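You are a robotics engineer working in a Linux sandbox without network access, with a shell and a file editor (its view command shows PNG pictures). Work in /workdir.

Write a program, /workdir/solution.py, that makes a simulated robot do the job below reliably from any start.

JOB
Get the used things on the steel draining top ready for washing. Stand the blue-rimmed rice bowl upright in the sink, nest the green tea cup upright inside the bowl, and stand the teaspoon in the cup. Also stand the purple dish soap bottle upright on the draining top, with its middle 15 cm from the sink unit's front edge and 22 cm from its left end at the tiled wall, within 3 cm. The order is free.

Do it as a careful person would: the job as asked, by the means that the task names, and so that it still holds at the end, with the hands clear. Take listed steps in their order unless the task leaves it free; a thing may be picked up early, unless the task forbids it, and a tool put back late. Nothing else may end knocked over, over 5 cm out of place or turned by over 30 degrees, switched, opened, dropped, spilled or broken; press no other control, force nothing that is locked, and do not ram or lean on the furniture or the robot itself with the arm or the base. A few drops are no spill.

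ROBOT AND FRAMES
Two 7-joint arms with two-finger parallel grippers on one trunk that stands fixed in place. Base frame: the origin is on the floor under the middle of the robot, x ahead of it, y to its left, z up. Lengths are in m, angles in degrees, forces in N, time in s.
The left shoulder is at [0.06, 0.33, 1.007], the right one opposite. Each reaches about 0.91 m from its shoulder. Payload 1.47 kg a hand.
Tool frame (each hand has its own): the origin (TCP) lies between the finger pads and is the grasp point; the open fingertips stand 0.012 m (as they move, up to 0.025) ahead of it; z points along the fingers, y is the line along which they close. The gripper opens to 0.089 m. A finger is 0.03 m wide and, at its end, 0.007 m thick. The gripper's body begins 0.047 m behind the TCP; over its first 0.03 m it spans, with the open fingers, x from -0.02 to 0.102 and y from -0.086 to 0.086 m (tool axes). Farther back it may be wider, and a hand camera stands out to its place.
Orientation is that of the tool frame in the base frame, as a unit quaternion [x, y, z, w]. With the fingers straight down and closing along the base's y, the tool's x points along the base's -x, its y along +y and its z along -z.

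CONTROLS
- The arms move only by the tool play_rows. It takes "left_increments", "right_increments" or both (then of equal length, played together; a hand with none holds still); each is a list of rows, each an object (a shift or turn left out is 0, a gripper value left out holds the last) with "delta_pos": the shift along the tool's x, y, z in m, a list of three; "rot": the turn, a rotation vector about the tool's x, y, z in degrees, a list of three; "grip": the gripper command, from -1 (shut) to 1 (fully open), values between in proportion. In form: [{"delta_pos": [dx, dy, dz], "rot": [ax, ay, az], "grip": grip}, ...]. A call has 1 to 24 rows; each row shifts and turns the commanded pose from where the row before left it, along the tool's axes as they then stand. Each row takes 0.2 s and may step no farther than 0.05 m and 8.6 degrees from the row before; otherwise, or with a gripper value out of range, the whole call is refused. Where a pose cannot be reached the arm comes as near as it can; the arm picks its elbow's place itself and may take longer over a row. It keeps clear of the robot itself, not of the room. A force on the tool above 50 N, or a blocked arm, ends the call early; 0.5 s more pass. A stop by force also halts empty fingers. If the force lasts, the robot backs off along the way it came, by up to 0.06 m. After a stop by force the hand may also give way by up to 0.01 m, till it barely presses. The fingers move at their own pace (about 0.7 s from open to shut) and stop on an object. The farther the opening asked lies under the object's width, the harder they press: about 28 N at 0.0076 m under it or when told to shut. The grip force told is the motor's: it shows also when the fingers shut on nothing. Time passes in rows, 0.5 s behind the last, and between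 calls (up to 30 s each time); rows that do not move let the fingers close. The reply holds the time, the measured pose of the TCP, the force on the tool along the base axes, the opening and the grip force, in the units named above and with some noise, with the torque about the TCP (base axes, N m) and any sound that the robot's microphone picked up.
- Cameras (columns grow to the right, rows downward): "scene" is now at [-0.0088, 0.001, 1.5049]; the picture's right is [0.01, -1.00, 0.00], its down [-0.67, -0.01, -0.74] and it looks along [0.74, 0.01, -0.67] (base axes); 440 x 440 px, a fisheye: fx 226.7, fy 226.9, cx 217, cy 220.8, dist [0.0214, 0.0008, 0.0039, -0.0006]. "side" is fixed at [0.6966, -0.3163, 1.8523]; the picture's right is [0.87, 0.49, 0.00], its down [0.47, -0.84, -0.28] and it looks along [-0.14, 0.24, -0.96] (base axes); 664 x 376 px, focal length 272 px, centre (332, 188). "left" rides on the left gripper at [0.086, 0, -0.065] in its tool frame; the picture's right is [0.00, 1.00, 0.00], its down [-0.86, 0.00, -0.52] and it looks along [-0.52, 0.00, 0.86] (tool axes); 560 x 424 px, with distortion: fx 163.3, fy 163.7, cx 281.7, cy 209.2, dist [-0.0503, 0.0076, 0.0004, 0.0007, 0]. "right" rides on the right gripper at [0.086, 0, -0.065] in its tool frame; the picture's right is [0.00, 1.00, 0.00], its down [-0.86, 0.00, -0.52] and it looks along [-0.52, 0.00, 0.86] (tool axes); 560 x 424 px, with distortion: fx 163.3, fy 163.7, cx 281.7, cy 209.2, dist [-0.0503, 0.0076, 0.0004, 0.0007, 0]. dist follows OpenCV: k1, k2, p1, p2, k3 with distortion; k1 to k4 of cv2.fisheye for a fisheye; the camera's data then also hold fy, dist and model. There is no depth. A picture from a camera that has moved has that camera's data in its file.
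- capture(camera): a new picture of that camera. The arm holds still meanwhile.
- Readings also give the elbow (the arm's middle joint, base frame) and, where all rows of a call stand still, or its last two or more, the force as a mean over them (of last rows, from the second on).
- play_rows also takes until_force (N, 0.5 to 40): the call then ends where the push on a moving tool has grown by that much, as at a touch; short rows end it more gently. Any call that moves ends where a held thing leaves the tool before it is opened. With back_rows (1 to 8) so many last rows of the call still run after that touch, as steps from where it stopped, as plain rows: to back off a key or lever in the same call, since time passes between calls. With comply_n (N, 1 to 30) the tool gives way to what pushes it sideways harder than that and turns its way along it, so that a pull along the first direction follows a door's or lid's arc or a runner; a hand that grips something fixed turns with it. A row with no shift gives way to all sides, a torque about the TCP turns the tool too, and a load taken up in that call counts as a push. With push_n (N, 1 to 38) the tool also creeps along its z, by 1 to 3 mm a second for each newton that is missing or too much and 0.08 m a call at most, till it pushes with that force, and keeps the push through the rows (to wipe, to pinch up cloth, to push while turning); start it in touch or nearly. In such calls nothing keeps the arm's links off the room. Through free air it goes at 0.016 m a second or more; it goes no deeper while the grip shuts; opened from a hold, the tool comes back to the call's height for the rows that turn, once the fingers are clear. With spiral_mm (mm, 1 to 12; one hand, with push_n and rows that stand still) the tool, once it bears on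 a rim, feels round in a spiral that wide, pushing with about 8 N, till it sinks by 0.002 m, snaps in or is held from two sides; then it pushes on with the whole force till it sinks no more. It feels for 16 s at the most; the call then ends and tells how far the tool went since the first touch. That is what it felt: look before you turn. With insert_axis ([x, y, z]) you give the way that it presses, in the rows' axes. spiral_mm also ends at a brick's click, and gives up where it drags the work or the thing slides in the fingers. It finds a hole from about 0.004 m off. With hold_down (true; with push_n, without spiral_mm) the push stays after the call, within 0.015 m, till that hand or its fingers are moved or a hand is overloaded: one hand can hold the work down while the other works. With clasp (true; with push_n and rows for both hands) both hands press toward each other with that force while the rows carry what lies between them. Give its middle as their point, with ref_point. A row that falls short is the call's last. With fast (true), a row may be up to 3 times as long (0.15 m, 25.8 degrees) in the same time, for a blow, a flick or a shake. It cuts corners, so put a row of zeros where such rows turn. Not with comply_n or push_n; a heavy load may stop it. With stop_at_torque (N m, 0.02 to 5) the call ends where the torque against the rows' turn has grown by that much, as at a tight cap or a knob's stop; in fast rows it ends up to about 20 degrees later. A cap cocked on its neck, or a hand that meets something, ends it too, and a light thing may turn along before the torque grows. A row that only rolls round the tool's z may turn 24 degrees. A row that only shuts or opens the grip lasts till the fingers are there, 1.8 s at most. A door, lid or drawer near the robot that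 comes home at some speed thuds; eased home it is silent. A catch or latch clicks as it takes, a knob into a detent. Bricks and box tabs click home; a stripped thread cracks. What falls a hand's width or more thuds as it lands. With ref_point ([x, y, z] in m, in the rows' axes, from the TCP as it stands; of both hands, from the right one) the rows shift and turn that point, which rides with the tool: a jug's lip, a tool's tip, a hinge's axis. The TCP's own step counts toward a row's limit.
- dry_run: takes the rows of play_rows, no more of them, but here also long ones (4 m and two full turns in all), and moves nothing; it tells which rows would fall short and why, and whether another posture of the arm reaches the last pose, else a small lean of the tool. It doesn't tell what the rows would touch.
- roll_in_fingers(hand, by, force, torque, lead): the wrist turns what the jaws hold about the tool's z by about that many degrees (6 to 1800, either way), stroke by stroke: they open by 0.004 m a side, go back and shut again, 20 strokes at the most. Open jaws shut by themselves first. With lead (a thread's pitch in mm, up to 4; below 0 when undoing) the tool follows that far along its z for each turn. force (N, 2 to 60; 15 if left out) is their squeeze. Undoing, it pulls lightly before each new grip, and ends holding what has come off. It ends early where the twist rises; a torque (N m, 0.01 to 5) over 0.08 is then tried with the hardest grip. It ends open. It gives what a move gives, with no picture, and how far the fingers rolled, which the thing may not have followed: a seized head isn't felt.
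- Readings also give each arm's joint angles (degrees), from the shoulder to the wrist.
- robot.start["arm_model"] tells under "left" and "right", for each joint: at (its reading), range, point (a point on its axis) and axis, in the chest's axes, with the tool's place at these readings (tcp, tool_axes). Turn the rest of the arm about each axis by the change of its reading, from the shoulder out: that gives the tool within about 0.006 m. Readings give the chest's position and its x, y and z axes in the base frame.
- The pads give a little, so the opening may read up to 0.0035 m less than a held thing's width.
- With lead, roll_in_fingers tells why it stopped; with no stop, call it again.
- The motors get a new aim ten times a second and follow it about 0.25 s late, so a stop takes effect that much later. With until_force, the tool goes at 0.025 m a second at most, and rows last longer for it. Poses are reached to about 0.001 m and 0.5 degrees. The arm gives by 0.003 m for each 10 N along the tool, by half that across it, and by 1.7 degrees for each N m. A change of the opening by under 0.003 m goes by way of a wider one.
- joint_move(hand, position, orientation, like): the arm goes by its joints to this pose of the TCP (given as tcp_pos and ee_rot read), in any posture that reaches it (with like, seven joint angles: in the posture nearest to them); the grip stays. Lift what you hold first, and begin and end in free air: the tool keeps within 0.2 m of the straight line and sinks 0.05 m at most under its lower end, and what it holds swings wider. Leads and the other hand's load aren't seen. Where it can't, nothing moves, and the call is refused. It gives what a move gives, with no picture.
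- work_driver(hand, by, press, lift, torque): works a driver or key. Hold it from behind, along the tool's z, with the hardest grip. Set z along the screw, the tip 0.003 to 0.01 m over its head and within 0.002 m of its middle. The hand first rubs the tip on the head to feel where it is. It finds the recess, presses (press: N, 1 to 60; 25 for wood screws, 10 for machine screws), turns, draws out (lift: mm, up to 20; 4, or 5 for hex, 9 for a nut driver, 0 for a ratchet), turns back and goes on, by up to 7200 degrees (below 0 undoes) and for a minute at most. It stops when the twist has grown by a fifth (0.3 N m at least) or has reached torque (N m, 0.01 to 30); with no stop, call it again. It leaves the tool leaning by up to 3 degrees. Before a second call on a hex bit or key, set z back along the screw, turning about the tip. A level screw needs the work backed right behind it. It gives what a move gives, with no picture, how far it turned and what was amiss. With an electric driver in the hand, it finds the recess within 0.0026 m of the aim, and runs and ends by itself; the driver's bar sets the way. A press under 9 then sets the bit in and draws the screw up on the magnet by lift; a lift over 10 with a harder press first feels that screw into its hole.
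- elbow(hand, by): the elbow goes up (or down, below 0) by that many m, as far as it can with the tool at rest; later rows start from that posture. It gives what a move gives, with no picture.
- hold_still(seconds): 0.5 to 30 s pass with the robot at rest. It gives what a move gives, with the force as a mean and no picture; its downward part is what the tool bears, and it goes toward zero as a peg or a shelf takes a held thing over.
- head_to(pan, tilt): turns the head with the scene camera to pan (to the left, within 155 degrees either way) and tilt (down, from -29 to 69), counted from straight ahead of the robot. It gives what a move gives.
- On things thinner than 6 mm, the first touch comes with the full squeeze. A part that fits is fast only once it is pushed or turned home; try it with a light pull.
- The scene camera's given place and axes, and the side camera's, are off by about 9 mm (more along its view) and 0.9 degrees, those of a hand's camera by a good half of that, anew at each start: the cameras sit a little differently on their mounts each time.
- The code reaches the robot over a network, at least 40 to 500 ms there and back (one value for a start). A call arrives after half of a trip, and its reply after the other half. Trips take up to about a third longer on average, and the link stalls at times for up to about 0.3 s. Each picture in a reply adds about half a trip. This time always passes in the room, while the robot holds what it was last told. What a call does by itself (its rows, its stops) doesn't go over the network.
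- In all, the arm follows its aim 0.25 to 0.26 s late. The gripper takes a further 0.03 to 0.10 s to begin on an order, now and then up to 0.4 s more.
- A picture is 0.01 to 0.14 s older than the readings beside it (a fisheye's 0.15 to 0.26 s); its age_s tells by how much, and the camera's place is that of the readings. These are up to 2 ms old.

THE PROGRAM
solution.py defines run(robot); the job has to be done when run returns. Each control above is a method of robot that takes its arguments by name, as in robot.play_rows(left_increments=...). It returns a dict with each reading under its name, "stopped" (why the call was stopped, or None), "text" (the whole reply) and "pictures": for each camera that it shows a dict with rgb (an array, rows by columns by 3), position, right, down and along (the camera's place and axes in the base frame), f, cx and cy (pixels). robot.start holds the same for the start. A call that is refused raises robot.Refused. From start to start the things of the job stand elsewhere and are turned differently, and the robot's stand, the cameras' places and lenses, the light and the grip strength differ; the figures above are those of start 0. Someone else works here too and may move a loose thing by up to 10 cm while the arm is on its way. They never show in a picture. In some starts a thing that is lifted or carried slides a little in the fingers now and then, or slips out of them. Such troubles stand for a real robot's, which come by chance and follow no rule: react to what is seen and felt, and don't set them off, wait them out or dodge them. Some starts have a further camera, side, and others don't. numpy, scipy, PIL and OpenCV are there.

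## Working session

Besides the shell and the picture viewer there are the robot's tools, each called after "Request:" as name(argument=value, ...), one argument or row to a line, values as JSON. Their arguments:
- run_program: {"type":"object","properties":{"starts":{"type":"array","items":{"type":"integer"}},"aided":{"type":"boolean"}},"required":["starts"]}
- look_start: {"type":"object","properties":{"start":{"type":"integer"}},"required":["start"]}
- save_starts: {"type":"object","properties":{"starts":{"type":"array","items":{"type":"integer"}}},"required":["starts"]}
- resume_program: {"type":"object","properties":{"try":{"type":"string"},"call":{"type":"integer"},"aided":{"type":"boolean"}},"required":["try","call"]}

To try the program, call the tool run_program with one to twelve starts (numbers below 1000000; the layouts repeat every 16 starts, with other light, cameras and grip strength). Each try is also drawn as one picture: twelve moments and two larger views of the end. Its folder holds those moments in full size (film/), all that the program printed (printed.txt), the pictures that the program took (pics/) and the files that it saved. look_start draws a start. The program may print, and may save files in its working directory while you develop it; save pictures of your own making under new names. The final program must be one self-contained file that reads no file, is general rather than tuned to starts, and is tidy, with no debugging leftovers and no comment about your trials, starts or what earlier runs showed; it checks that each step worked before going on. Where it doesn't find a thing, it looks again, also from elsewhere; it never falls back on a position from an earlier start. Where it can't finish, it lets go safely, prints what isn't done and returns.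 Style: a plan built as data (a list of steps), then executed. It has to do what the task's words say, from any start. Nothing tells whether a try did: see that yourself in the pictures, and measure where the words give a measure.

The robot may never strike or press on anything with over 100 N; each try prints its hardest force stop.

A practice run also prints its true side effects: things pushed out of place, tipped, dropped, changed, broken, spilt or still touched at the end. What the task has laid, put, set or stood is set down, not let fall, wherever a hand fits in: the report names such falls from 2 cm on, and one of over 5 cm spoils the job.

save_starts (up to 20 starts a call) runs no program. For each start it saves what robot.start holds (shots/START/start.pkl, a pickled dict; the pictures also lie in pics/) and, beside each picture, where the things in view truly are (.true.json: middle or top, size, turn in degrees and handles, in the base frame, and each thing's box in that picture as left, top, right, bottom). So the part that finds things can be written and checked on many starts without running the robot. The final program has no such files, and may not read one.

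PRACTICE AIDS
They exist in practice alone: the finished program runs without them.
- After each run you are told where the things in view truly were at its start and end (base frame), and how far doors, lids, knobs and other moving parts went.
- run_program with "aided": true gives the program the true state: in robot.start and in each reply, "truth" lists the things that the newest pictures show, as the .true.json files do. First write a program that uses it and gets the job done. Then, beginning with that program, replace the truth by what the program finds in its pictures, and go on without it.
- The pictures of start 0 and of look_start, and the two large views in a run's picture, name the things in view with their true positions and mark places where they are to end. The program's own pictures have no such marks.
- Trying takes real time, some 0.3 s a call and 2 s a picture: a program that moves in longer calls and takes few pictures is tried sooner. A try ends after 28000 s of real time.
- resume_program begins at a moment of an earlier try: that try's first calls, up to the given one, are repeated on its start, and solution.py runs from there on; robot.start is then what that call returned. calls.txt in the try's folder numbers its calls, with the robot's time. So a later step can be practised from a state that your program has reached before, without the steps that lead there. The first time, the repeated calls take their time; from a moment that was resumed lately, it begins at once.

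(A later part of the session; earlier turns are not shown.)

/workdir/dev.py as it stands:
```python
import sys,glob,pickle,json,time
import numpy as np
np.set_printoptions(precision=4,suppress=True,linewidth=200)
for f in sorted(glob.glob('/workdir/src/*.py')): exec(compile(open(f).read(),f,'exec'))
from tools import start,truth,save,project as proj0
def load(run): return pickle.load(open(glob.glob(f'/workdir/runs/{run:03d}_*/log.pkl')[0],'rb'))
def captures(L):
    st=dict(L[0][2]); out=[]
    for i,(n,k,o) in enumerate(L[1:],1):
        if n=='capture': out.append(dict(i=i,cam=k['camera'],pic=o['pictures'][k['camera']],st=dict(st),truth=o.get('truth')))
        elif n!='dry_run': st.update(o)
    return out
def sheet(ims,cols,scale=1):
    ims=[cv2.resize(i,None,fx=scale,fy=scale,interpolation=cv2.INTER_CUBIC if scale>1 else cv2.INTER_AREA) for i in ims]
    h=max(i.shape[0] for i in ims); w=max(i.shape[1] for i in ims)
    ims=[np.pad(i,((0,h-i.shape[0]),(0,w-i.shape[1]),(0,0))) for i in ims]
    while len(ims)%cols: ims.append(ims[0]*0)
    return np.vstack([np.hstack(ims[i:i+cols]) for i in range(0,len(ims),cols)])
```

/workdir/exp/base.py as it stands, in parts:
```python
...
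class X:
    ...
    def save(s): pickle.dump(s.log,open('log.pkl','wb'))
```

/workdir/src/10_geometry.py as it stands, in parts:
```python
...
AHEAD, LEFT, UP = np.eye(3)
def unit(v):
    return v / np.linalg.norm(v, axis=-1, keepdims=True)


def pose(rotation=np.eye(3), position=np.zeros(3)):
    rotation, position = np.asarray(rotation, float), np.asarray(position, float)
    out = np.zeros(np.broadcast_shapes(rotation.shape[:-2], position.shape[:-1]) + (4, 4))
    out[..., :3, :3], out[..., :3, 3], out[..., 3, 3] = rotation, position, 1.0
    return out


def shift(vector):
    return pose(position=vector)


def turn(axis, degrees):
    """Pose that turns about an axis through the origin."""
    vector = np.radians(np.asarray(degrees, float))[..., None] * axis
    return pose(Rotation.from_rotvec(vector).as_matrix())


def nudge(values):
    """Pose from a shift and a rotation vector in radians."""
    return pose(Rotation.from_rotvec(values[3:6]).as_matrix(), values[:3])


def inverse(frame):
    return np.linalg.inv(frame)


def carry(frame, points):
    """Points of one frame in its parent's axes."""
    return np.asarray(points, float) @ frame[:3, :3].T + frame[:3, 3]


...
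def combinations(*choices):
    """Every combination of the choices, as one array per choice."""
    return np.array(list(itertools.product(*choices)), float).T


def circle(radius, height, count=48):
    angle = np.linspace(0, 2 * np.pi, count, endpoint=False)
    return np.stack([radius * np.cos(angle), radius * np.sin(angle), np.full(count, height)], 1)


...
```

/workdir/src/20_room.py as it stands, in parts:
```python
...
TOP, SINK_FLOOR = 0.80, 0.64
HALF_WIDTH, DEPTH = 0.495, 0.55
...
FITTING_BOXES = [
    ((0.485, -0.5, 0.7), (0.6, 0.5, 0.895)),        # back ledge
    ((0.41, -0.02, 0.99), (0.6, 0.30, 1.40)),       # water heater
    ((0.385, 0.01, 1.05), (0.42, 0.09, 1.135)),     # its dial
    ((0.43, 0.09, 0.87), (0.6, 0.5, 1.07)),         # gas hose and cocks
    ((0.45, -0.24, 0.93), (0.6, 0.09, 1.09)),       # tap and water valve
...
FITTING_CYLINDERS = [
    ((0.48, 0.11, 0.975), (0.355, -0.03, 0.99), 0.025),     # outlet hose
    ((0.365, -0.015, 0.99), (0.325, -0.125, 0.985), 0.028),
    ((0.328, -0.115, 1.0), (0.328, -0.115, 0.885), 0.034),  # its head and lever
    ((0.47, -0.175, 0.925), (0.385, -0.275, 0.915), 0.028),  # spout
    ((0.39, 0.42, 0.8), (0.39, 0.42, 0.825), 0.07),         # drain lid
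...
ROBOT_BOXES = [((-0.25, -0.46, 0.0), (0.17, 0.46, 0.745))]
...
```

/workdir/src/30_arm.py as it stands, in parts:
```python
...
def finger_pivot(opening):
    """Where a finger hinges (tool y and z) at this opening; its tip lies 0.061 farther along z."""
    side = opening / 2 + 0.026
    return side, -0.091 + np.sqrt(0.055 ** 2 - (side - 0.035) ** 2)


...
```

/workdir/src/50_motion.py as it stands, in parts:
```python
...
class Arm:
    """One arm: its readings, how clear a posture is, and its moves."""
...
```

View /workdir/pics/s1.png

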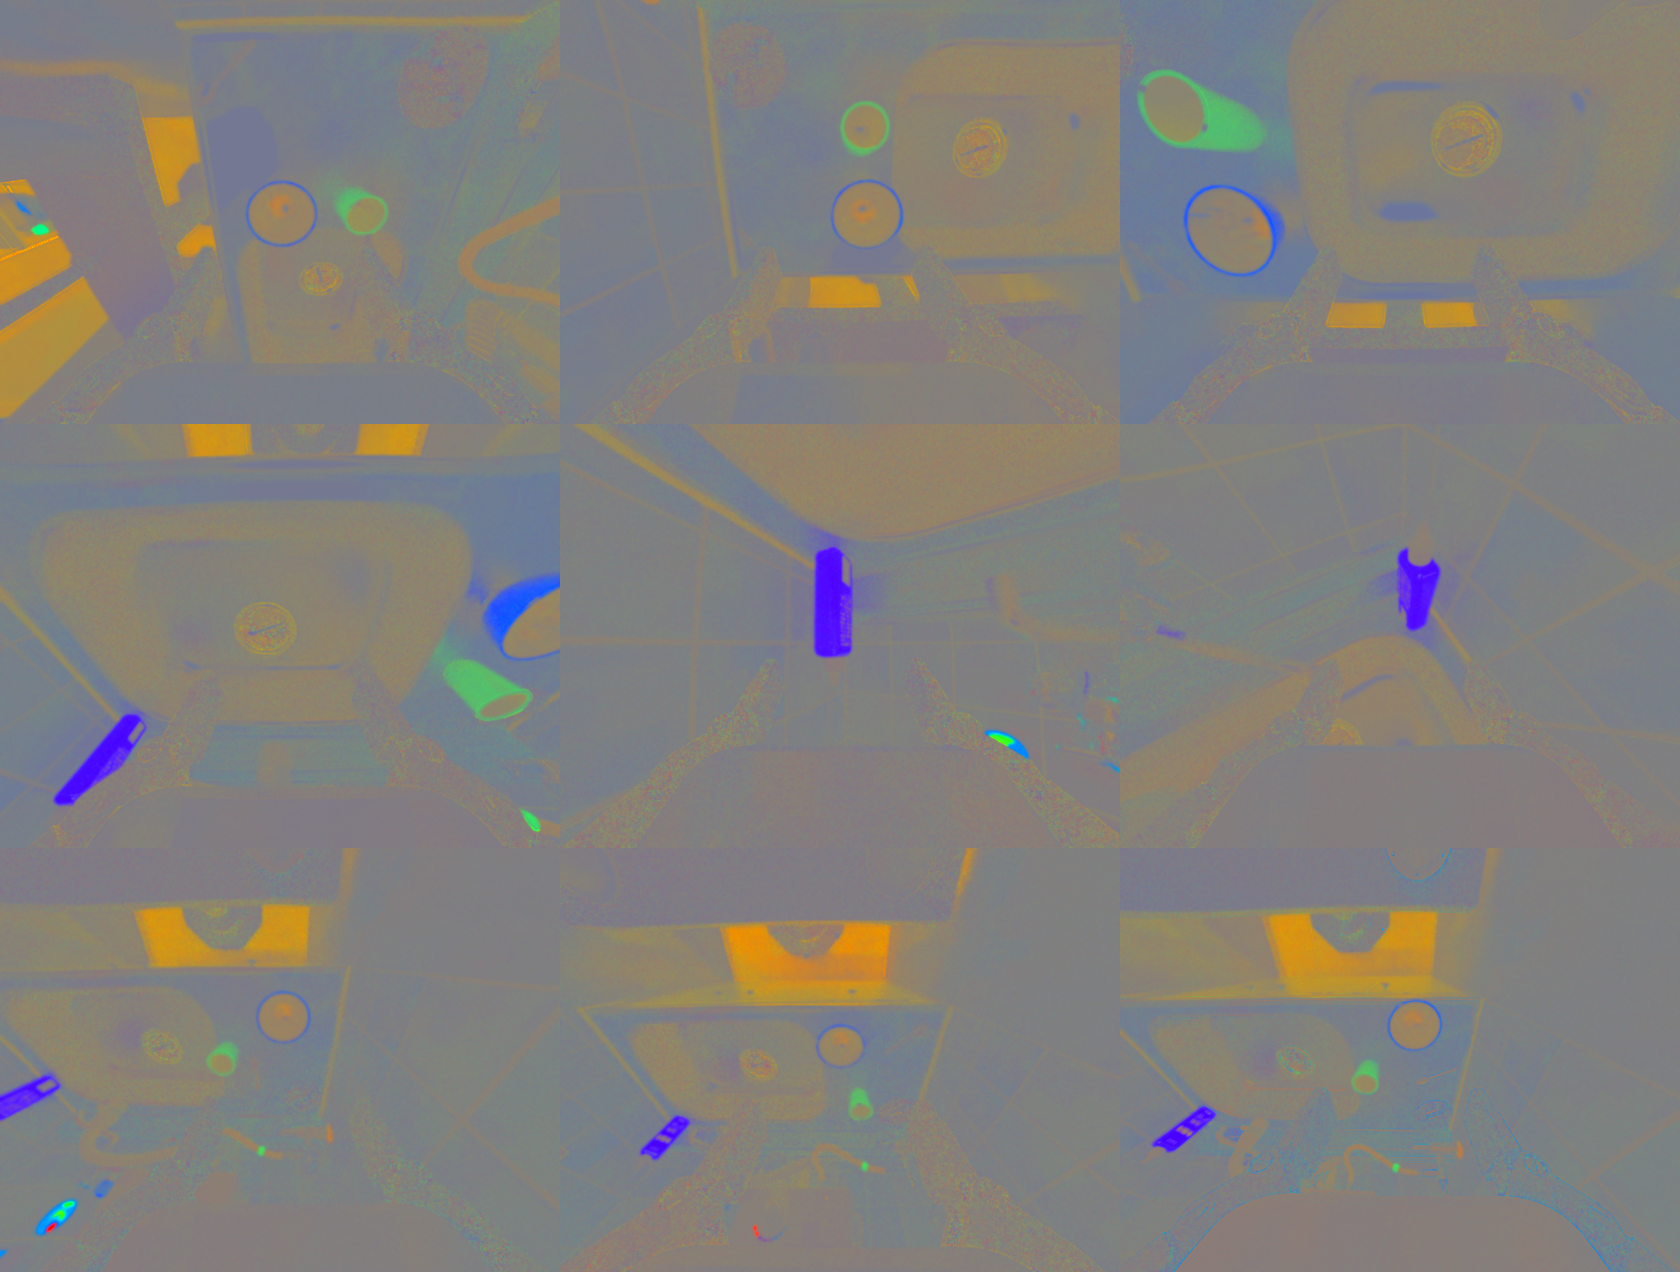

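```bash
cd /workdir && cat > src/40_view.py <<'E'
# ---------------------------------------------------------------- pictures

FINE = 3                # outlines are traced on a picture enlarged this many times
LEAST_TINT = 0.15       # how strong a colour must be to count
BLEED = 0.5             # pixels by which a colour spreads past its edge


class View:
    """One picture, split into brightness and tint, and the place it was taken from."""

    def __init__(self, picture, arm=None):
        self.arm, self.fisheye = arm, picture.get("model") == "fisheye"
        self.focal, self.dist = picture["f"], np.array(picture["dist"], float)
        self.lens = np.array([[self.focal, 0, picture["cx"]], [0, picture["fy"], picture["cy"]], [0, 0, 1]])
        axes = np.transpose([picture["right"], picture["down"], picture["along"]])
        self.given = pose(Rotation.from_matrix(axes).as_matrix(), picture["position"])
        rgb = picture["rgb"].astype(np.float32)
        grey = rgb.mean(-1, keepdims=True)
        plain = (grey[..., 0] > 45) & (grey[..., 0] < 200)
        rgb /= np.median((rgb / (grey + 1))[plain], axis=0)
        grey = rgb.mean(-1, keepdims=True)
        self.tint = (rgb - grey) / (grey + 15)
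        self.brightness = np.log(grey[..., 0] + 15)
        self.warmth = self.tint[..., 0] - self.tint[..., 2]
        self.size = np.array(grey.shape[1::-1])
        self.hand = np.zeros(grey.shape[:2], np.uint8)
        self.patches = {}
        if arm:
            self.tool, self.opening = arm.tool, arm.reading("opening")
            self.cover(self.hand, carry(self.tool, hand_shape(self.opening)), 3)

    @property
    def place(self):
        """The camera's pose, with what has been learnt of how it sits on its mount."""
        return self.given @ self.arm.camera_error if self.arm else self.given

    def project(self, points):
        """Pixels of base-frame points; those behind the camera fall far outside."""
        x, y, z = np.moveaxis(carry(inverse(self.place), points), -1, 0)
        k = self.dist
        if self.fisheye:
            angle = np.arctan2(np.hypot(x, y), z)
            scale = angle * np.polyval([*k[::-1], 1], angle ** 2) / (np.hypot(x, y) + 1e-9)
            x, y = x * scale, y * scale
        else:
            depth = np.maximum(z, np.hypot(x, y) / 3 + 1e-9)
            x, y = x / depth, y / depth
            square = x * x + y * y
            scale = np.polyval([k[4], k[1], k[0], 1], square) + 2 * (k[2] * y + k[3] * x)
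            x, y = x * scale + k[3] * square, y * scale + k[2] * square
        return np.stack([x, y], -1) * np.diag(self.lens)[:2] + self.lens[:2, 2]

    def rays(self, pixels):
        """Unit directions, in the camera's axes, of pixels."""
        pixels = np.asarray(pixels, float).reshape(-1, 1, 2)
        if self.fisheye:
            flat = cv2.fisheye.undistortPoints(pixels, self.lens, self.dist)
        else:
            flat = cv2.undistortPointsIter(pixels, self.lens, self.dist, None, None, (cv2.TERM_CRITERIA_COUNT, 25, 0))
        return unit(np.column_stack([flat[:, 0], np.ones(len(flat))]))

    def cover(self, mask, solids, border):
        """Paint convex solids, each given by its corners, into a mask."""
        for corners in solids:
            hull = cv2.convexHull(np.rint(self.project(corners)).astype(np.int32))
            cv2.fillConvexPoly(mask, hull, 1)
            cv2.polylines(mask, [hull], True, 1, 2 * border)

    def sample(self, layer, pixels, outside=np.nan):
        return ndimage.map_coordinates(layer, np.moveaxis(pixels[..., ::-1], -1, 0), order=1, cval=outside,
                                       output=np.float32)

    def shows(self, pixels):
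        """Which pixels lie well inside the picture and off the hand."""
        inside = ((pixels > 2) & (pixels < self.size - 3)).all(-1)
        return inside & (self.sample(self.hand, pixels, 1) == 0)

    def coloured(self, hues):
        """The borders, in pixels, of the patches whose hue lies in this range, longest first."""
        if hues not in self.patches:
            weak = (np.ptp(self.tint, axis=-1) < 0.2).astype(np.float32)[..., None]
            around = cv2.blur(np.dstack([self.tint * weak, weak]), (41, 41))
            tint = cv2.GaussianBlur(self.tint - around[..., :3] / (around[..., 3:] + 0.05), None, 0.5)
            hue = cv2.cvtColor(tint + 2, cv2.COLOR_RGB2HSV)[..., 0]
            strength = np.ptp(tint, axis=-1) * ((hue > hues[0]) & (hue < hues[1]))
            level = np.maximum(LEAST_TINT, 0.45 * cv2.dilate(strength, np.ones((7, 7))))
            fine = cv2.resize(strength - level, None, fx=FINE, fy=FINE, interpolation=cv2.INTER_LINEAR) > 0
            borders = cv2.findContours(fine.astype(np.uint8), cv2.RETR_EXTERNAL, cv2.CHAIN_APPROX_NONE)[0]
            borders = [(border[:, 0] + 0.5) / FINE - 0.5 for border in borders if len(border) > 12 * FINE]
            self.patches[hues] = sorted(borders, key=len, reverse=True)
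        return self.patches[hues]


def corners_of(xs, ys, zs):
    return combinations(xs, ys, zs).T


def hand_shape(opening):
    """The parts of the gripper that its camera sees, as the corners of convex solids in the tool frame."""
    side, depth = finger_pivot(opening)
    pad = opening / 2

    def joined(near, far):
        return np.vstack([corners_of((-x, x), ys, (z,)) for x, ys, z in (near, far)])

    half = np.array([joined((.016, (pad, pad + .013), depth + .03), (.016, (pad, pad + .007), depth + .061)),
                     joined((.016, (pad + .004, side + .012), depth), (.016, (pad, pad + .013), depth + .03)),
                     joined((.016, (.01, .06), -.07), (.016, (pad + .004, side + .012), depth)),
                     joined((.04, (0, .06), -.075), (.036, (0, .03), -.045))])
    return np.concatenate([half, half * [1, -1, 1]])


def silhouette(points):
    """Outward normals of the planes through the origin that enclose the points."""
    rays = unit(points)
    middle = unit(rays.mean(0))
    right = unit(np.cross(middle, [0.3, 0.9, 0.1]))
    flat = rays @ np.transpose([right, np.cross(middle, right)]) / np.maximum(rays @ middle, 0.02)[:, None]
    corners = rays[cv2.convexHull(flat.astype(np.float32), returnPoints=False)[:, 0]]
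    normals = unit(np.cross(corners, np.roll(corners, 1, 0)))
    return normals * -np.sign(normals @ middle)[:, None]
E
cat > /tmp/v5.py <<'E'
exec(open('/workdir/dev.py').read())
L=load(6); C=captures(L)
class FA:
    def __init__(s,n): s.name=n; s.camera_error=np.eye(4)
    def reading(s,w): return s.st[f'{s.name}_{w}']
    tool=Arm.tool
A={n:FA(n) for n in ('left','right')}
V=[]
for c in C[:21]:
    a=A[c['cam']]; a.st=c['st']; V.append(View(c['pic'],a)); V[-1].rgb=c['pic']['rgb']
HUES=dict(bowl=(195,238),cup=(90,165),bottle=(240,280))
def hullpts(v,H,model):
    N=silhouette(carry(inverse(v.place),model)); out=[]
    for b in v.coloured(H):
        if np.mean((v.rays(b)@N.T).max(1)*v.focal<12)>0.7: out.append(b)
    if not out: return np.zeros((0,3))
    p=np.vstack(out); r=v.rays(p); d=(r@silhouette(r).T).max(1)*v.focal
    k=(d>-0.6)&v.shows(p)
    return r[k][::3]
def rev(prof): return np.vstack([circle(r,z,64) for r,z in prof])
def rbox(a,b,r,z0,z1,rz):
    pts=[]
    for t in np.radians([0,30,60,90]):
        for z,sg in ((z0+rz,-1),(z1-rz,1)):
            c=circle(r-rz+rz*np.cos(t),z+sg*rz*np.sin(t),24); pts.append(c+np.sign(np.round(c,6))*[a-r,b-r,0])
    return np.vstack(pts)
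def models(x):
    bowl=rev([(x[0],x[1]),(x[0],x[1]-.002),(x[2],.045),(x[3],.03),(x[4],.018),(x[5],.008)])
    cup=rev([(x[6],x[7]),(x[6],x[7]-.002),(x[8],.04),(x[9],.012),(x[10],.004)])
    bot=rbox(x[11],x[12],x[13],0,x[14],.005)
    return dict(bowl=bowl+[x[15],x[16],.8],cup=cup+[x[17],x[18],.8],bottle=carry(shift([x[19],x[20],.8])@turn(UP,x[21]*1000),bot))
x0=np.array([.055,.06,.051,.046,.038,.028,.0315,.078,.031,.029,.026,.029,.02,.01,.15,.495,.213,.625,.22,.781,-.453,-.005]+[0]*12+[0])
x=x0.copy()
def setc(x):
    A['left'].camera_error=nudge(x[22:28]); A['right'].camera_error=nudge(x[28:34])
for it in range(3):
    setc(x); M=models(x)
    obs=[(k,n,hullpts(v,HUES[n],M[n])) for k,v in enumerate(V) for n in M]
    obs=[o for o in obs if len(o[2])>15]
    def res(x,split=False):
        setc(x); M=models(x)
        R=[(r@silhouette(carry(inverse(V[k].place),M[n])).T).max(1)*163-x[34]*100 for k,n,r in obs]
        return R if split else np.concatenate(R+[(x-x0)/0.01])
    x=least_squares(res,x,loss='cauchy',f_scale=0.7 if it else 3,x_scale=1e-3,diff_step=None,max_nfev=25).x
print(x[:15]); print(x[15:22]); print(x[22:28],x[28:34],x[34]*100)
for (k,n,r),e in zip(obs,res(x,True)): print(k,n,len(r),np.percentile(e,[10,50,90]).round(2))
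pickle.dump({n:a.camera_error for n,a in A.items()},open('/workdir/cal6.pkl','wb'))
E
time python /tmp/v5.py
```

```text
[0.058  0.0604 0.0504 0.0434 0.0374 0.0274 0.0314 0.0781 0.0265 0.0183 0.0055 0.0262 0.0161 0.0046 0.1476]
[ 0.4952  0.2126  0.6243  0.2194  0.7816 -0.4519  0.0015]
[-0.0019  0.0008  0.0032 -0.0048 -0.0081  0.0088] [-0.0005  0.0077 -0.0046  0.0102 -0.0016  0.0056] 0.13807797643694134
0 bowl 195 [-0.35  0.09  0.46]
0 cup 25 [-1.99 -1.36 -0.32]
1 bowl 155 [-0.13  0.2   0.62]
1 cup 86 [-0.43  0.29  0.61]
2 bowl 205 [-0.38  0.16  0.94]
2 cup 27 [-6.65 -3.02 -0.41]
3 bowl 337 [-0.42  0.01  0.3 ]
3 cup 39 [-1.81 -0.42  0.78]
3 bottle 57 [-0.47 -0.16  0.1 ]
4 bowl 269 [-0.53 -0.16  0.11]
4 cup 80 [-1.27  0.26  1.84]
5 bowl 188 [-0.3   0.22  0.55]
5 cup 50 [-3.7   0.01  0.39]
5 bottle 164 [-0.55 -0.05  0.14]
6 bowl 264 [-0.53 -0.05  0.55]
6 cup 195 [-1.07 -0.03  0.67]
8 bowl 151 [-0.39 -0.01  0.32]
8 cup 123 [-0.87  0.32  1.69]
8 bottle 50 [-0.14  0.14  0.29]
9 cup 16 [-1.73 -0.31  0.03]
9 bottle 141 [-0.4  -0.02  0.1 ]
10 cup 32 [-0.44 -0.05  0.17]
11 bottle 74 [-0.67  0.21  0.42]
12 bowl 171 [-0.41  0.14  0.35]
12 cup 72 [-1.18 -0.06  0.79]
12 bottle 31 [-0.04  0.16  0.56]
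14 bottle 60 [-0.09  0.27  6.23]
15 bowl 183 [-0.7  -0.01  0.23]
15 cup 55 [-3.72 -1.    0.06]
15 bottle 118 [-0.65  0.05  0.22]
16 bottle 155 [-0.88 -0.03  0.4 ]
17 bottle 216 [-1.11 -0.02  0.72]
18 bottle 102 [-0.41  0.11  1.22]
19 bottle 237 [-0.39 -0.07  5.17]
20 bottle 96 [-0.89  0.08  0.48]
real	0m17.049s
user	0m19.587s
sys	0m0.808s
```

```bash
cd /workdir && python - <<'E'
import re
s=open('src/40_view.py').read()
s=s.replace('''            weak = (np.ptp(self.tint, axis=-1) < 0.2).astype(np.float32)[..., None]
            around = cv2.blur(np.dstack([self.tint * weak, weak]), (41, 41))
            tint = cv2.GaussianBlur(self.tint - around[..., :3] / (around[..., 3:] + 0.05), None, 0.5)
            hue = cv2.cvtColor(tint + 2, cv2.COLOR_RGB2HSV)[..., 0]
            strength = np.ptp(tint, axis=-1) * ((hue > hues[0]) & (hue < hues[1]))
            level = np.maximum(LEAST_TINT, 0.45 * cv2.dilate(strength, np.ones((7, 7))))
''','''            strength = self.strength * ((self.hue > hues[0]) & (self.hue < hues[1]))
            level = np.maximum(LEAST_TINT, 0.45 * cv2.dilate(strength, np.ones((7, 7))))
''')
s=s.replace('''        self.tint = (rgb - grey) / (grey + 15)
        self.brightness = np.log(grey[..., 0] + 15)
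        self.warmth = self.tint[..., 0] - self.tint[..., 2]
''','''        tint = (rgb - grey) / (grey + 15)
        self.brightness = np.log(grey[..., 0] + 15)
        self.warmth = tint[..., 0] - tint[..., 2]
        coolness = cv2.medianBlur(np.uint8(1000 * np.clip(-self.warmth, 0, 0.16)), 51) / np.float32(1000)
        tint = cv2.GaussianBlur(tint + coolness[..., None] * np.float32([0.4, 0.2, -0.6]), None, 0.5)
        self.hue, self.strength = cv2.cvtColor(tint + 2, cv2.COLOR_RGB2HSV)[..., 0], np.ptp(tint, axis=-1)
''').replace("LEAST_TINT = 0.15 ","LEAST_TINT = 0.12 ")
open('src/40_view.py','w').write(s)
E
cat >> /tmp/v5.py <<'E'
setc(x); M=models(x)
def show(k,cx,cy,w=100,h=75):
    v=V[k]; s=560/(2*w); im=cv2.resize(np.pad(v.rgb,((200,200),(200,200),(0,0)))[cy-h+200:cy+h+200,cx-w+200:cx+w+200],None,fx=s,fy=s,interpolation=cv2.INTER_CUBIC)
    T=lambda p:np.rint((p-[cx-w,cy-h]+.5)*s-.5).astype(np.int32)
    for n in M:
        for b in v.coloured(HUES[n]): cv2.polylines(im,[T(b)],True,(255,255,0),1)
        p=v.project(M[n])
        if v.shows(p).any(): cv2.polylines(im,[cv2.convexHull(T(p))],True,(255,0,0),1)
    for b in cv2.findContours(v.hand,0,1)[0]: cv2.polylines(im,[T(b[:,0])],True,(0,255,255),1)
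    return im
save('s1',sheet([show(0,320,210),show(2,250,200),show(6,100,160,140,105),show(5,470,100),show(8,470,240),show(15,60,170),show(17,274,192),show(1,280,212,280,210),show(18,280,212,280,210)],3))
E
time python /tmp/v5.py | head -4
```

```text
[0.0579 0.0603 0.051  0.0435 0.0374 0.0228 0.0328 0.0785 0.03   0.0268 0.0246 0.0261 0.0163 0.0046 0.1477]
[ 0.4951  0.2127  0.6245  0.2197  0.7814 -0.4518 -0.0002]
[-0.0017  0.0006  0.003  -0.0057 -0.0083  0.0082] [-0.0007  0.0075 -0.0047  0.0088 -0.0014  0.0057] 0.15266338581623615
0 bowl 194 [-0.3   0.11  0.44]
real	0m23.874s
user	0m26.943s
sys	0m0.343s
```

View /workdir/pics/s1.png

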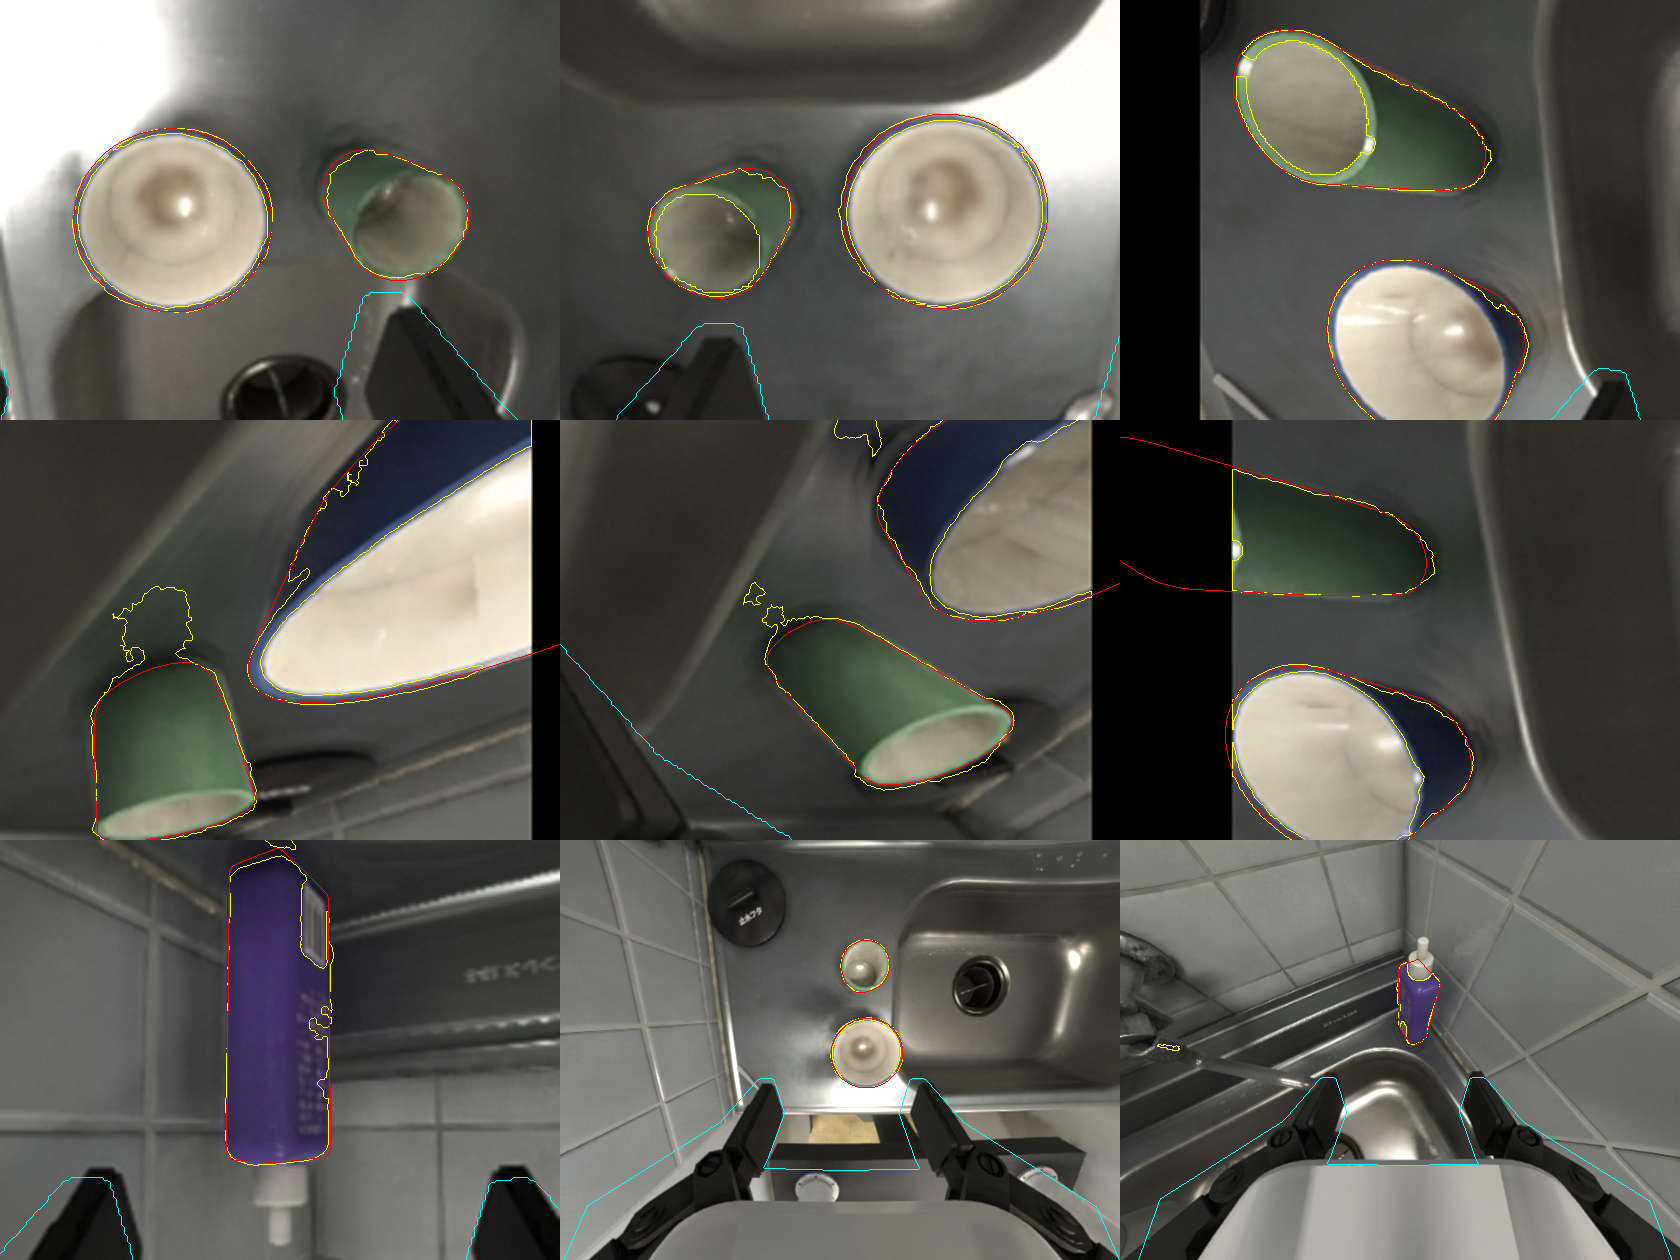

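```bash
cd /workdir && sed -i 's/joined((.04, (0, .06), -.075), (.036, (0, .03), -.045))/joined((.04, (0, .06), -.085), (.021, (0, .045), -.046))/; s/joined((.016, (.01, .06), -.07), (.016, (pad + .004, side + .012), depth)),/joined((.016, (.01, .06), -.07), (.016, (pad + .004, side + .012), depth)),/' src/40_view.py && cat >> dev.py <<'E'
class FA:
    def __init__(s,n): s.name=n; s.camera_error=np.eye(4)
    def reading(s,w): return s.st[f'{s.name}_{w}']
    tool=Arm.tool
def views_of(run,cal=None):
    C=captures(load(run)); A={n:FA(n) for n in ('left','right')}; V=[]
    if cal:
        for n,e in pickle.load(open(cal,'rb')).items(): A[n].camera_error=e
    for c in C:
        a=A.get(c['cam'])
        if c['cam']=='side': continue
        if a: a.st=c['st']
        V.append(View(c['pic'],a)); V[-1].rgb=c['pic']['rgb']; V[-1].c=c
    return V
def draw3(v,im,P,col,s=1,closed=False,off=(0,0)):
    P=np.asarray(P,float)
    if closed: P=np.vstack([P,P[:1]])
    P=np.vstack([np.linspace(a,b,12 if len(P)<12 else 2) for a,b in zip(P,P[1:])])
    p=v.project(P); ok=((p>-30)&(p<v.size+30)).all(1); p=np.rint((p-off+.5)*s-.5).astype(int)
    for a,b,o,q in zip(p,p[1:],ok,ok[1:]):
        if o and q: cv2.line(im,tuple(map(int,a)),tuple(map(int,b)),col,1,cv2.LINE_AA)
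def draw_box(v,im,lo,hi,U,col,s=1):
    c=carry(U,combinations(*zip(lo,hi)).T)
    for a in range(8):
        for b in (1,2,4):
            if not a&b: draw3(v,im,c[[a,a|b]],col,s)
def draw_cyl(v,im,a,b,r,U,col,s=1):
    a,b=carry(U,[a,b]); z=unit(b-a); x=unit(np.cross(z,(a+b)/2-v.place[:3,3])); R=np.transpose([x,np.cross(z,x),z])
    for e in (a,b): draw3(v,im,circle(r,0,24)@R.T+e,col,s,True)
    for sg in (-1,1): draw3(v,im,[a+sg*r*x,b+sg*r*x],col,s)
def triangulate(V,obs):
    A=[];b=[]
    for k,u,w in obs:
        P=V[k].place; d=P[:3,:3]@V[k].rays([[u,w]])[0]; M=np.eye(3)-np.outer(d,d); A.append(M); b.append(M@P[:3,3])
    x=np.linalg.lstsq(np.vstack(A),np.concatenate(b),rcond=None)[0]
    return x,np.abs(np.vstack(A)@x-np.concatenate(b)).max()
E
cat > /tmp/v6.py <<'E'
exec(open('/workdir/dev.py').read())
V=views_of(6,'/workdir/cal6.pkl'); U=shift([.345,0,0])
ims=[]
for k in map(int,sys.argv[1:]):
    v=V[k]; s=1.5; im=cv2.resize(v.rgb,None,fx=s,fy=s,interpolation=cv2.INTER_CUBIC)
    for b in FITTING_BOXES: draw_box(v,im,*b,U,(255,255,0),s)
    for c in FITTING_CYLINDERS: draw_cyl(v,im,*c,U,(255,0,0),s)
    for b in ROBOT_BOXES: draw_box(v,im,*b,np.eye(4),(0,255,0),s)
    draw_box(v,im,(0,-HALF_WIDTH,TOP),(DEPTH,HALF_WIDTH,1.6),U,(0,255,255),s)
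    ims.append(im)
save('s1',sheet(ims,2))
E
python /tmp/v6.py 9 5 0 19
```

```text
(no output)
```

View /workdir/pics/s1.png

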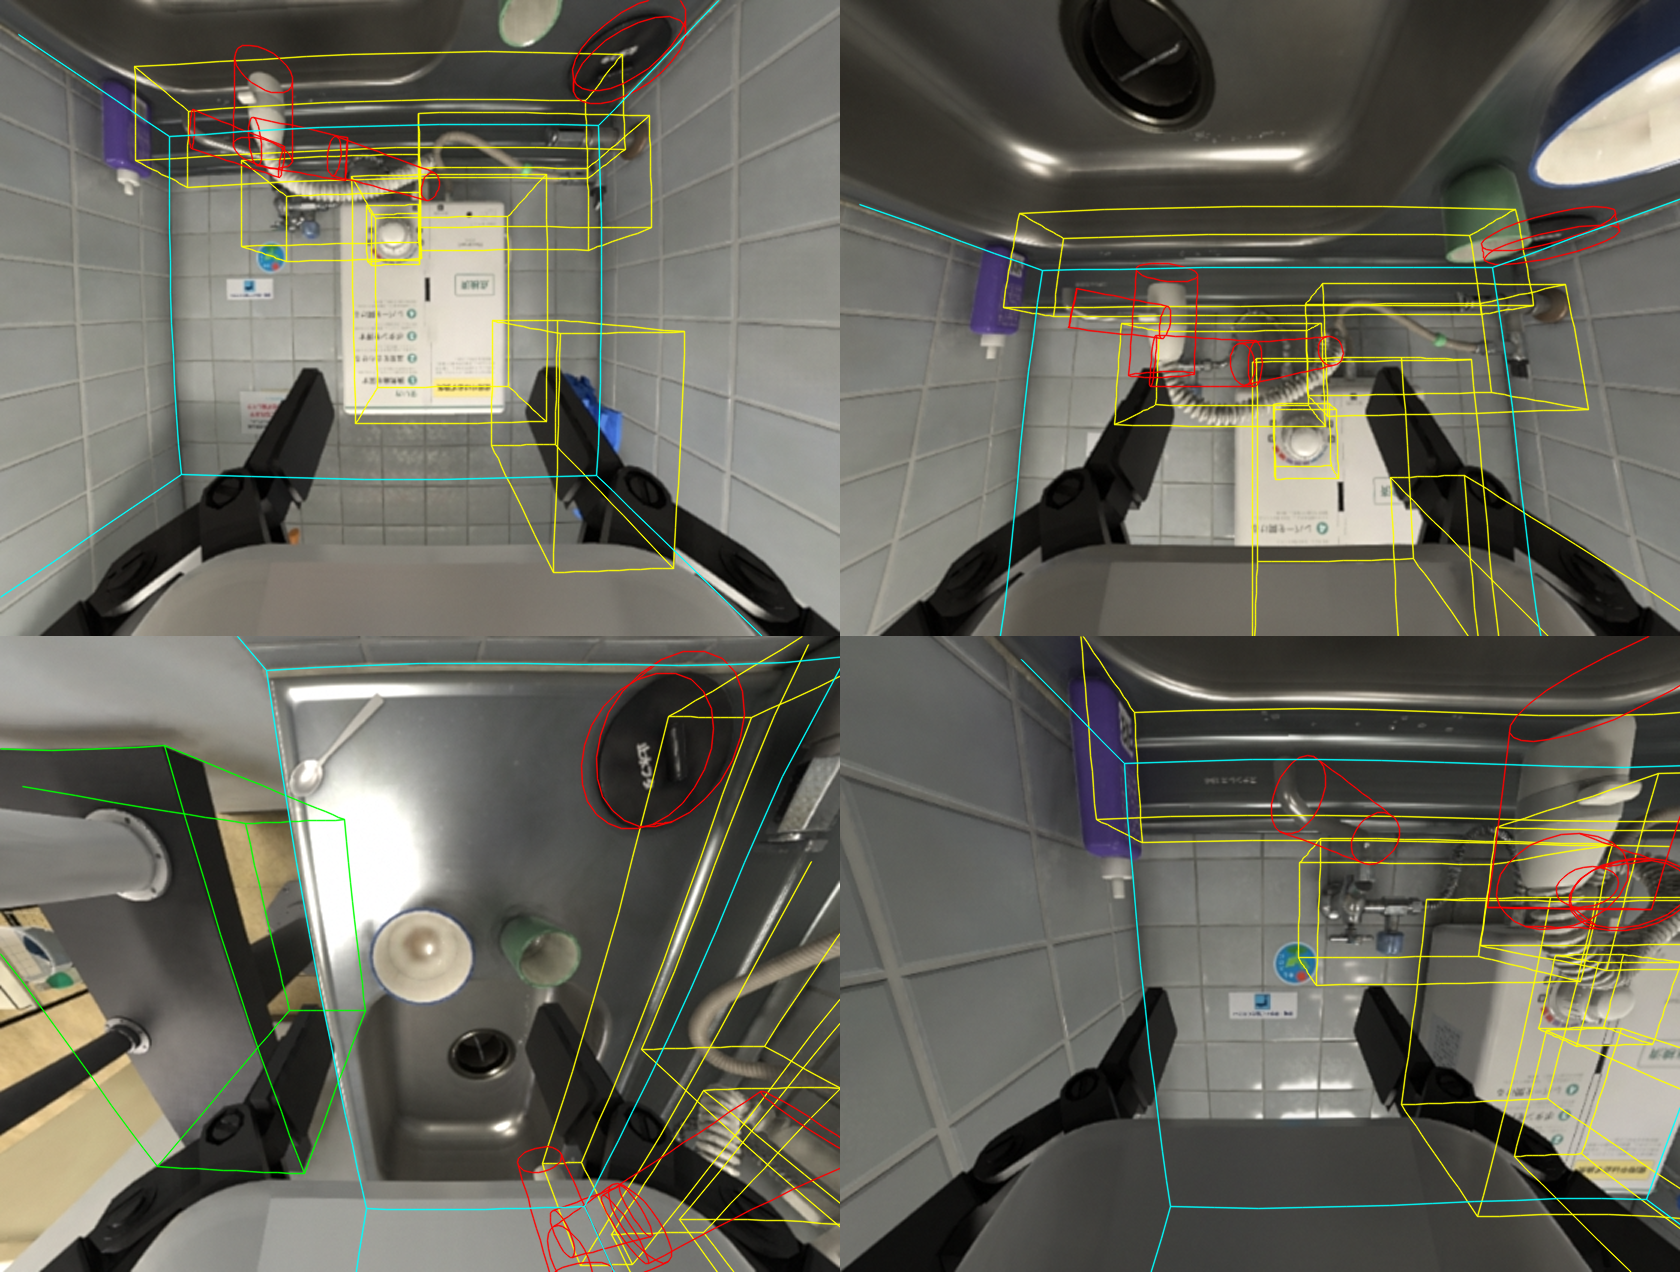

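```bash
cd /workdir && cat > /tmp/v7.py <<'E'
exec(open('/workdir/dev.py').read())
V=views_of(6,'/workdir/cal6.pkl')
def crop(k,x0,y0,w=280,h=210,s=3):
    im=cv2.resize(V[k].rgb[y0:y0+h,x0:x0+w],None,fx=s,fy=s,interpolation=cv2.INTER_CUBIC)
    im=np.uint8(255*(im/255.)**0.75)
    for x in range((x0//20+1)*20,x0+w,20):
        c=int((x-x0+.5)*s); im[::6,c]=(255,255,0); cv2.putText(im,str(x),(c-12,12),0,0.4,(255,0,0),1)
    for y in range((y0//20+1)*20,y0+h,20):
        c=int((y-y0+.5)*s); im[c,::6]=(255,255,0); cv2.putText(im,str(y),(0,c+4),0,0.4,(255,0,0),1)
    return im
a=list(map(int,sys.argv[1:]))
save('s1',sheet([crop(*a[i:i+3]) for i in range(0,len(a),3)],2))
E
python /tmp/v7.py 9 140 30 5 140 150 11 270 40 3 0 180
```

```text
(no output)
```

View /workdir/pics/s1.png

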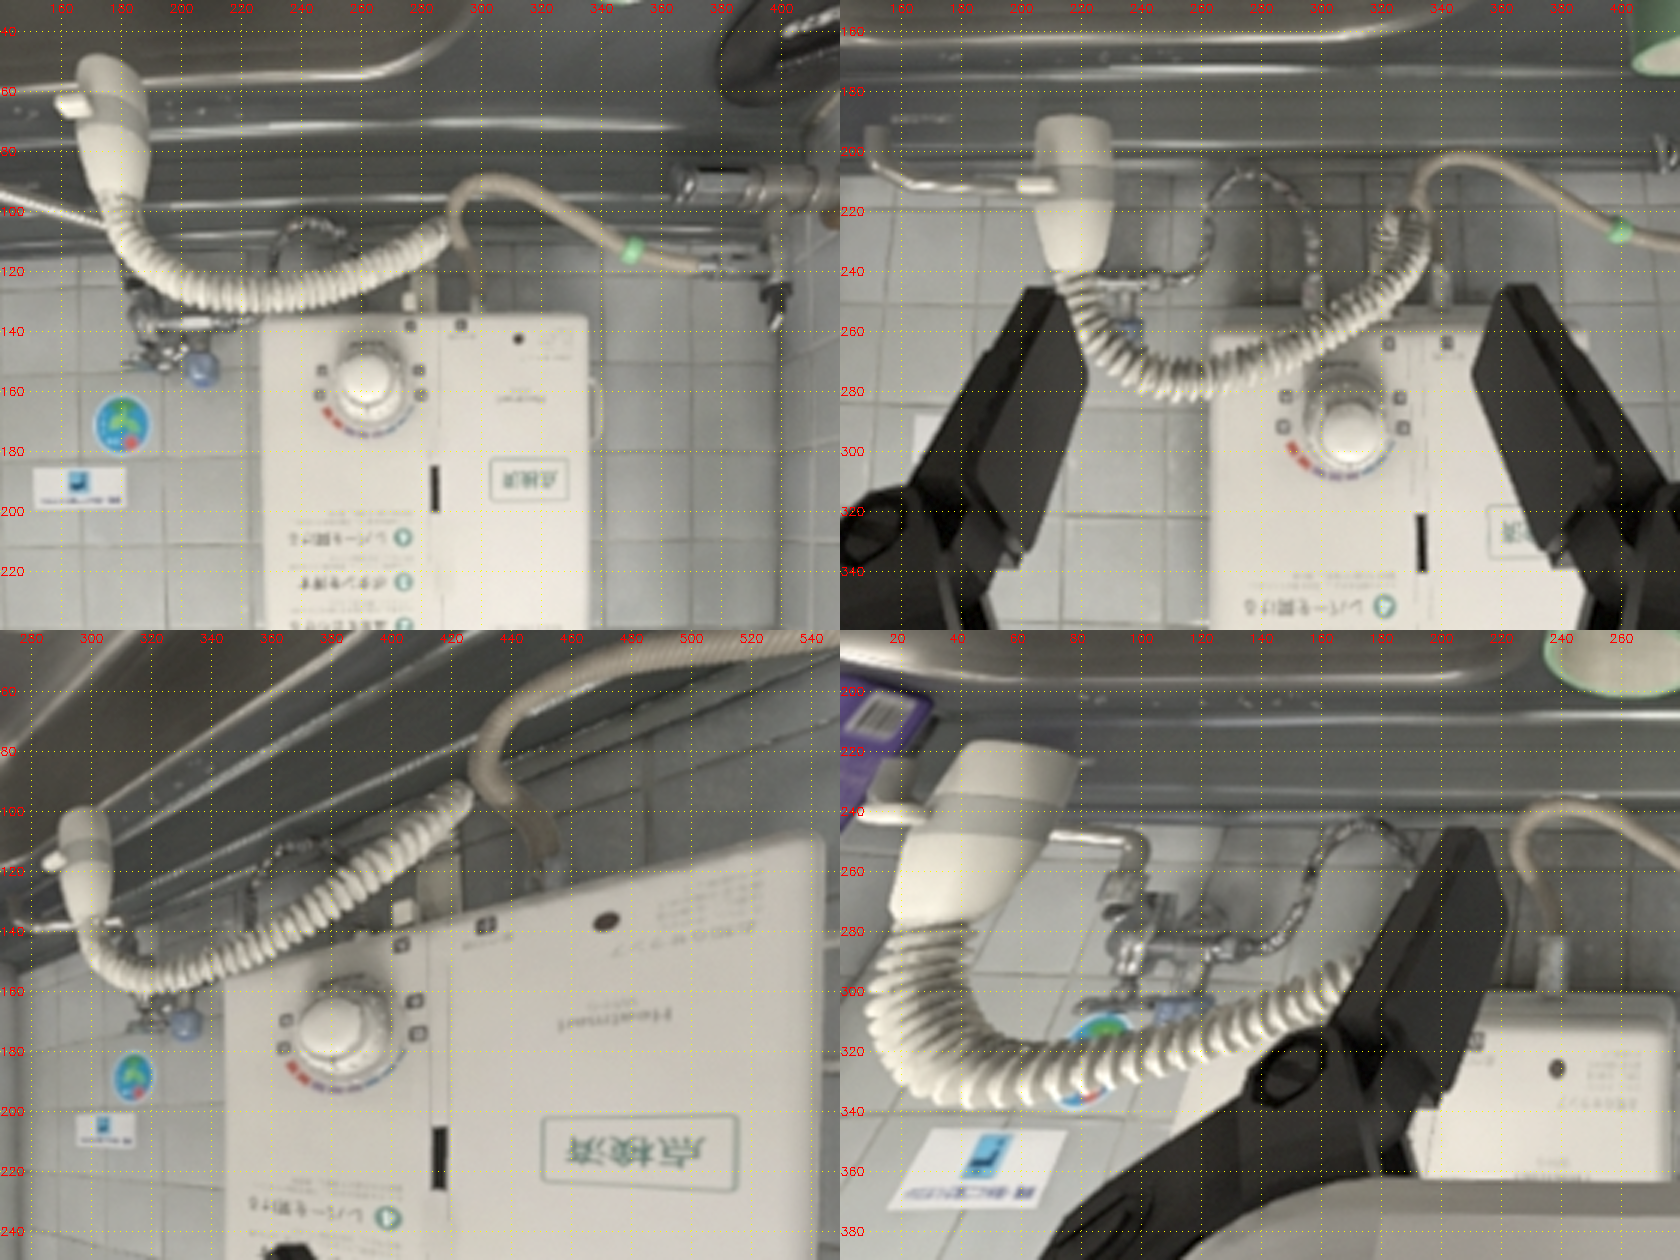

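```bash
cd /workdir && cat > /tmp/v8.py <<'E'
exec(open('/workdir/dev.py').read())
V=views_of(6,'/workdir/cal6.pkl'); U=np.array([.345,0,0])
def tri(n,*o):
    x,e=triangulate(V,o); print(n,(x-U).round(3),round(e,4))
tri('heater dot',(9,312,142.5),(11,471,137),(3,238.5,326))
tri('heater bar low',(9,284.5,185),(5,333,321),(11,416,205))
tri('heater corner R',(9,227,135),(5,263,260),(11,345,155))
tri('heater corner L',(9,335,135),(5,389,261),(11,543,108),(3,276,306))
tri('button',(9,262,158),(5,308.5,294),(11,380,173))
tri('head bottom',(9,174,53),(5,217,189),(11,298,101),(3,58,220))
tri('head top',(9,180,96),(5,218,240),(11,300,135),(3,28,276))
tri('lever',(9,161,63),(5,202,211),(11,286,117),(3,12,240))
tri('green band',(9,350,113),(5,399,226),(3,301,269),(10,164,116))
tri('gas hose low',(9,303,91),(5,347,203),(3,240,239),(11,455,57))
tri('gas hose bend',(9,291,101),(5,333,214),(3,226,252),(11,432,82))
tri('hose end',(9,287,108),(5,331,226),(11,421,97))
tri('sticker',(9,180,171.5),(11,314,188),(19,303,218),(20,425,197))
tri('blue valve',(9,207,153),(11,331,171),(19,367,204),(20,497,172))
tri('tap',(9,190,150),(11,320,171),(19,341,203),(20,458,176))
tri('spout tip',(5,152,193),(19,297,82),(17,439,152),(14,95,140))
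tri('cock1 end',(9,365,91),(5,411,201),(3,322,238))
tri('cock2 top',(9,397,138),(5,453,250),(10,216,160))
tri('cock1 wall',(9,425,95),(5,472,203),(3,396,240),(10,233,127))
# hose curve: fit a space curve to its traces
tr={9:[(180,96),(181,108),(188,119),(200,126),(215,128),(235,127),(255,123),(275,115),(287,108)],
5:[(218,240),(221,255),(228,267),(240,275),(255,277),(275,273),(295,266),(315,253),(328,240)],
11:[(300,135),(302,146),(309,154),(322,157),(340,153),(360,144),(380,131),(400,114),(421,97)],
3:[(28,276),(25,295),(28,312),(40,326),(60,330),(90,326),(120,318),(150,308),(170,298)]}
from scipy.interpolate import CubicSpline
p0=np.array([[.333,-.115,.98],[.335,-.108,1.02],[.35,-.06,1.035],[.385,0.0,1.02],[.43,.06,.99],[.465,.095,.975]])
def res(x):
    P=CubicSpline(np.arange(6),x.reshape(6,3))(np.linspace(0,5,400))+U
    return np.concatenate([np.linalg.norm(V[k].project(P)[None]-np.array(t)[:,None],axis=-1).min(1) for k,t in tr.items()]+[(x-p0.ravel())*30])
r=least_squares(res,p0.ravel(),diff_step=1e-3); print(r.x.reshape(6,3).round(3),np.abs(r.fun).max())
def onplane(k,u,w,ax,val):
    P=V[k].place; d=P[:3,:3]@V[k].rays([[u,w]])[0]; return (P[:3,3]+d*(val-P[ax,3])/d[ax]-U).round(3)
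print('heater top',onplane(9,230,275,0,.78),onplane(9,335,275,0,.78))
print('lid',[onplane(0,u,w,2,.803) for u,w in ((398,85),(435,128),(489,65),(460,26))])
print('lid',[onplane(1,u,w,2,.803) for u,w in ((148,70),(226,68),(186,21),(190,110))])
E
python /tmp/v8.py; python /tmp/v7.py 10 120 200 11 40 150 20 160 90 1 100 0
```

```text
heater dot [0.419 0.173 1.053] 0.0006
heater bar low [0.422 0.103 1.158] 0.0004
heater corner R [ 0.423 -0.043  1.03 ] 0.0025
heater corner L [0.428 0.235 1.031] 0.007
button [0.399 0.049 1.095] 0.0015
head bottom [ 0.328 -0.116  0.899] 0.0038
head top [ 0.329 -0.109  0.985] 0.0017
lever [ 0.304 -0.128  0.939] 0.0006
green band [0.453 0.285 0.96 ] 0.0012
gas hose low [0.447 0.156 0.901] 0.0014
gas hose bend [0.454 0.124 0.926] 0.0022
hose end [0.432 0.111 0.957] 0.0015
sticker [ 0.554 -0.25   1.088] 0.0022
blue valve [ 0.497 -0.13   1.048] 0.0013
tap [ 0.499 -0.182  1.042] 0.0046
spout tip [ 0.383 -0.284  0.889] 0.0024
cock1 end [0.462 0.333 0.893] 0.0022
cock2 top [0.464 0.427 1.022] 0.0031
cock1 wall [0.463 0.503 0.899] 0.0044
[[ 0.333 -0.109  0.992]
 [ 0.327 -0.113  0.959]
 [ 0.338 -0.088  1.035]
 [ 0.358  0.003  1.041]
 [ 0.394  0.083  0.996]
 [ 0.431  0.111  0.955]] 1.8185329993396104
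heater top [ 0.435 -0.045  1.393] [0.435 0.235 1.395]
lid [array([0.337, 0.412, 0.803]), array([0.416, 0.35 , 0.803]), array([0.476, 0.441, 0.803]), array([0.412, 0.486, 0.803])]
lid [array([0.404, 0.489, 0.803]), array([0.401, 0.348, 0.803]), array([0.476, 0.413, 0.803]), array([0.334, 0.417, 0.803])]
```

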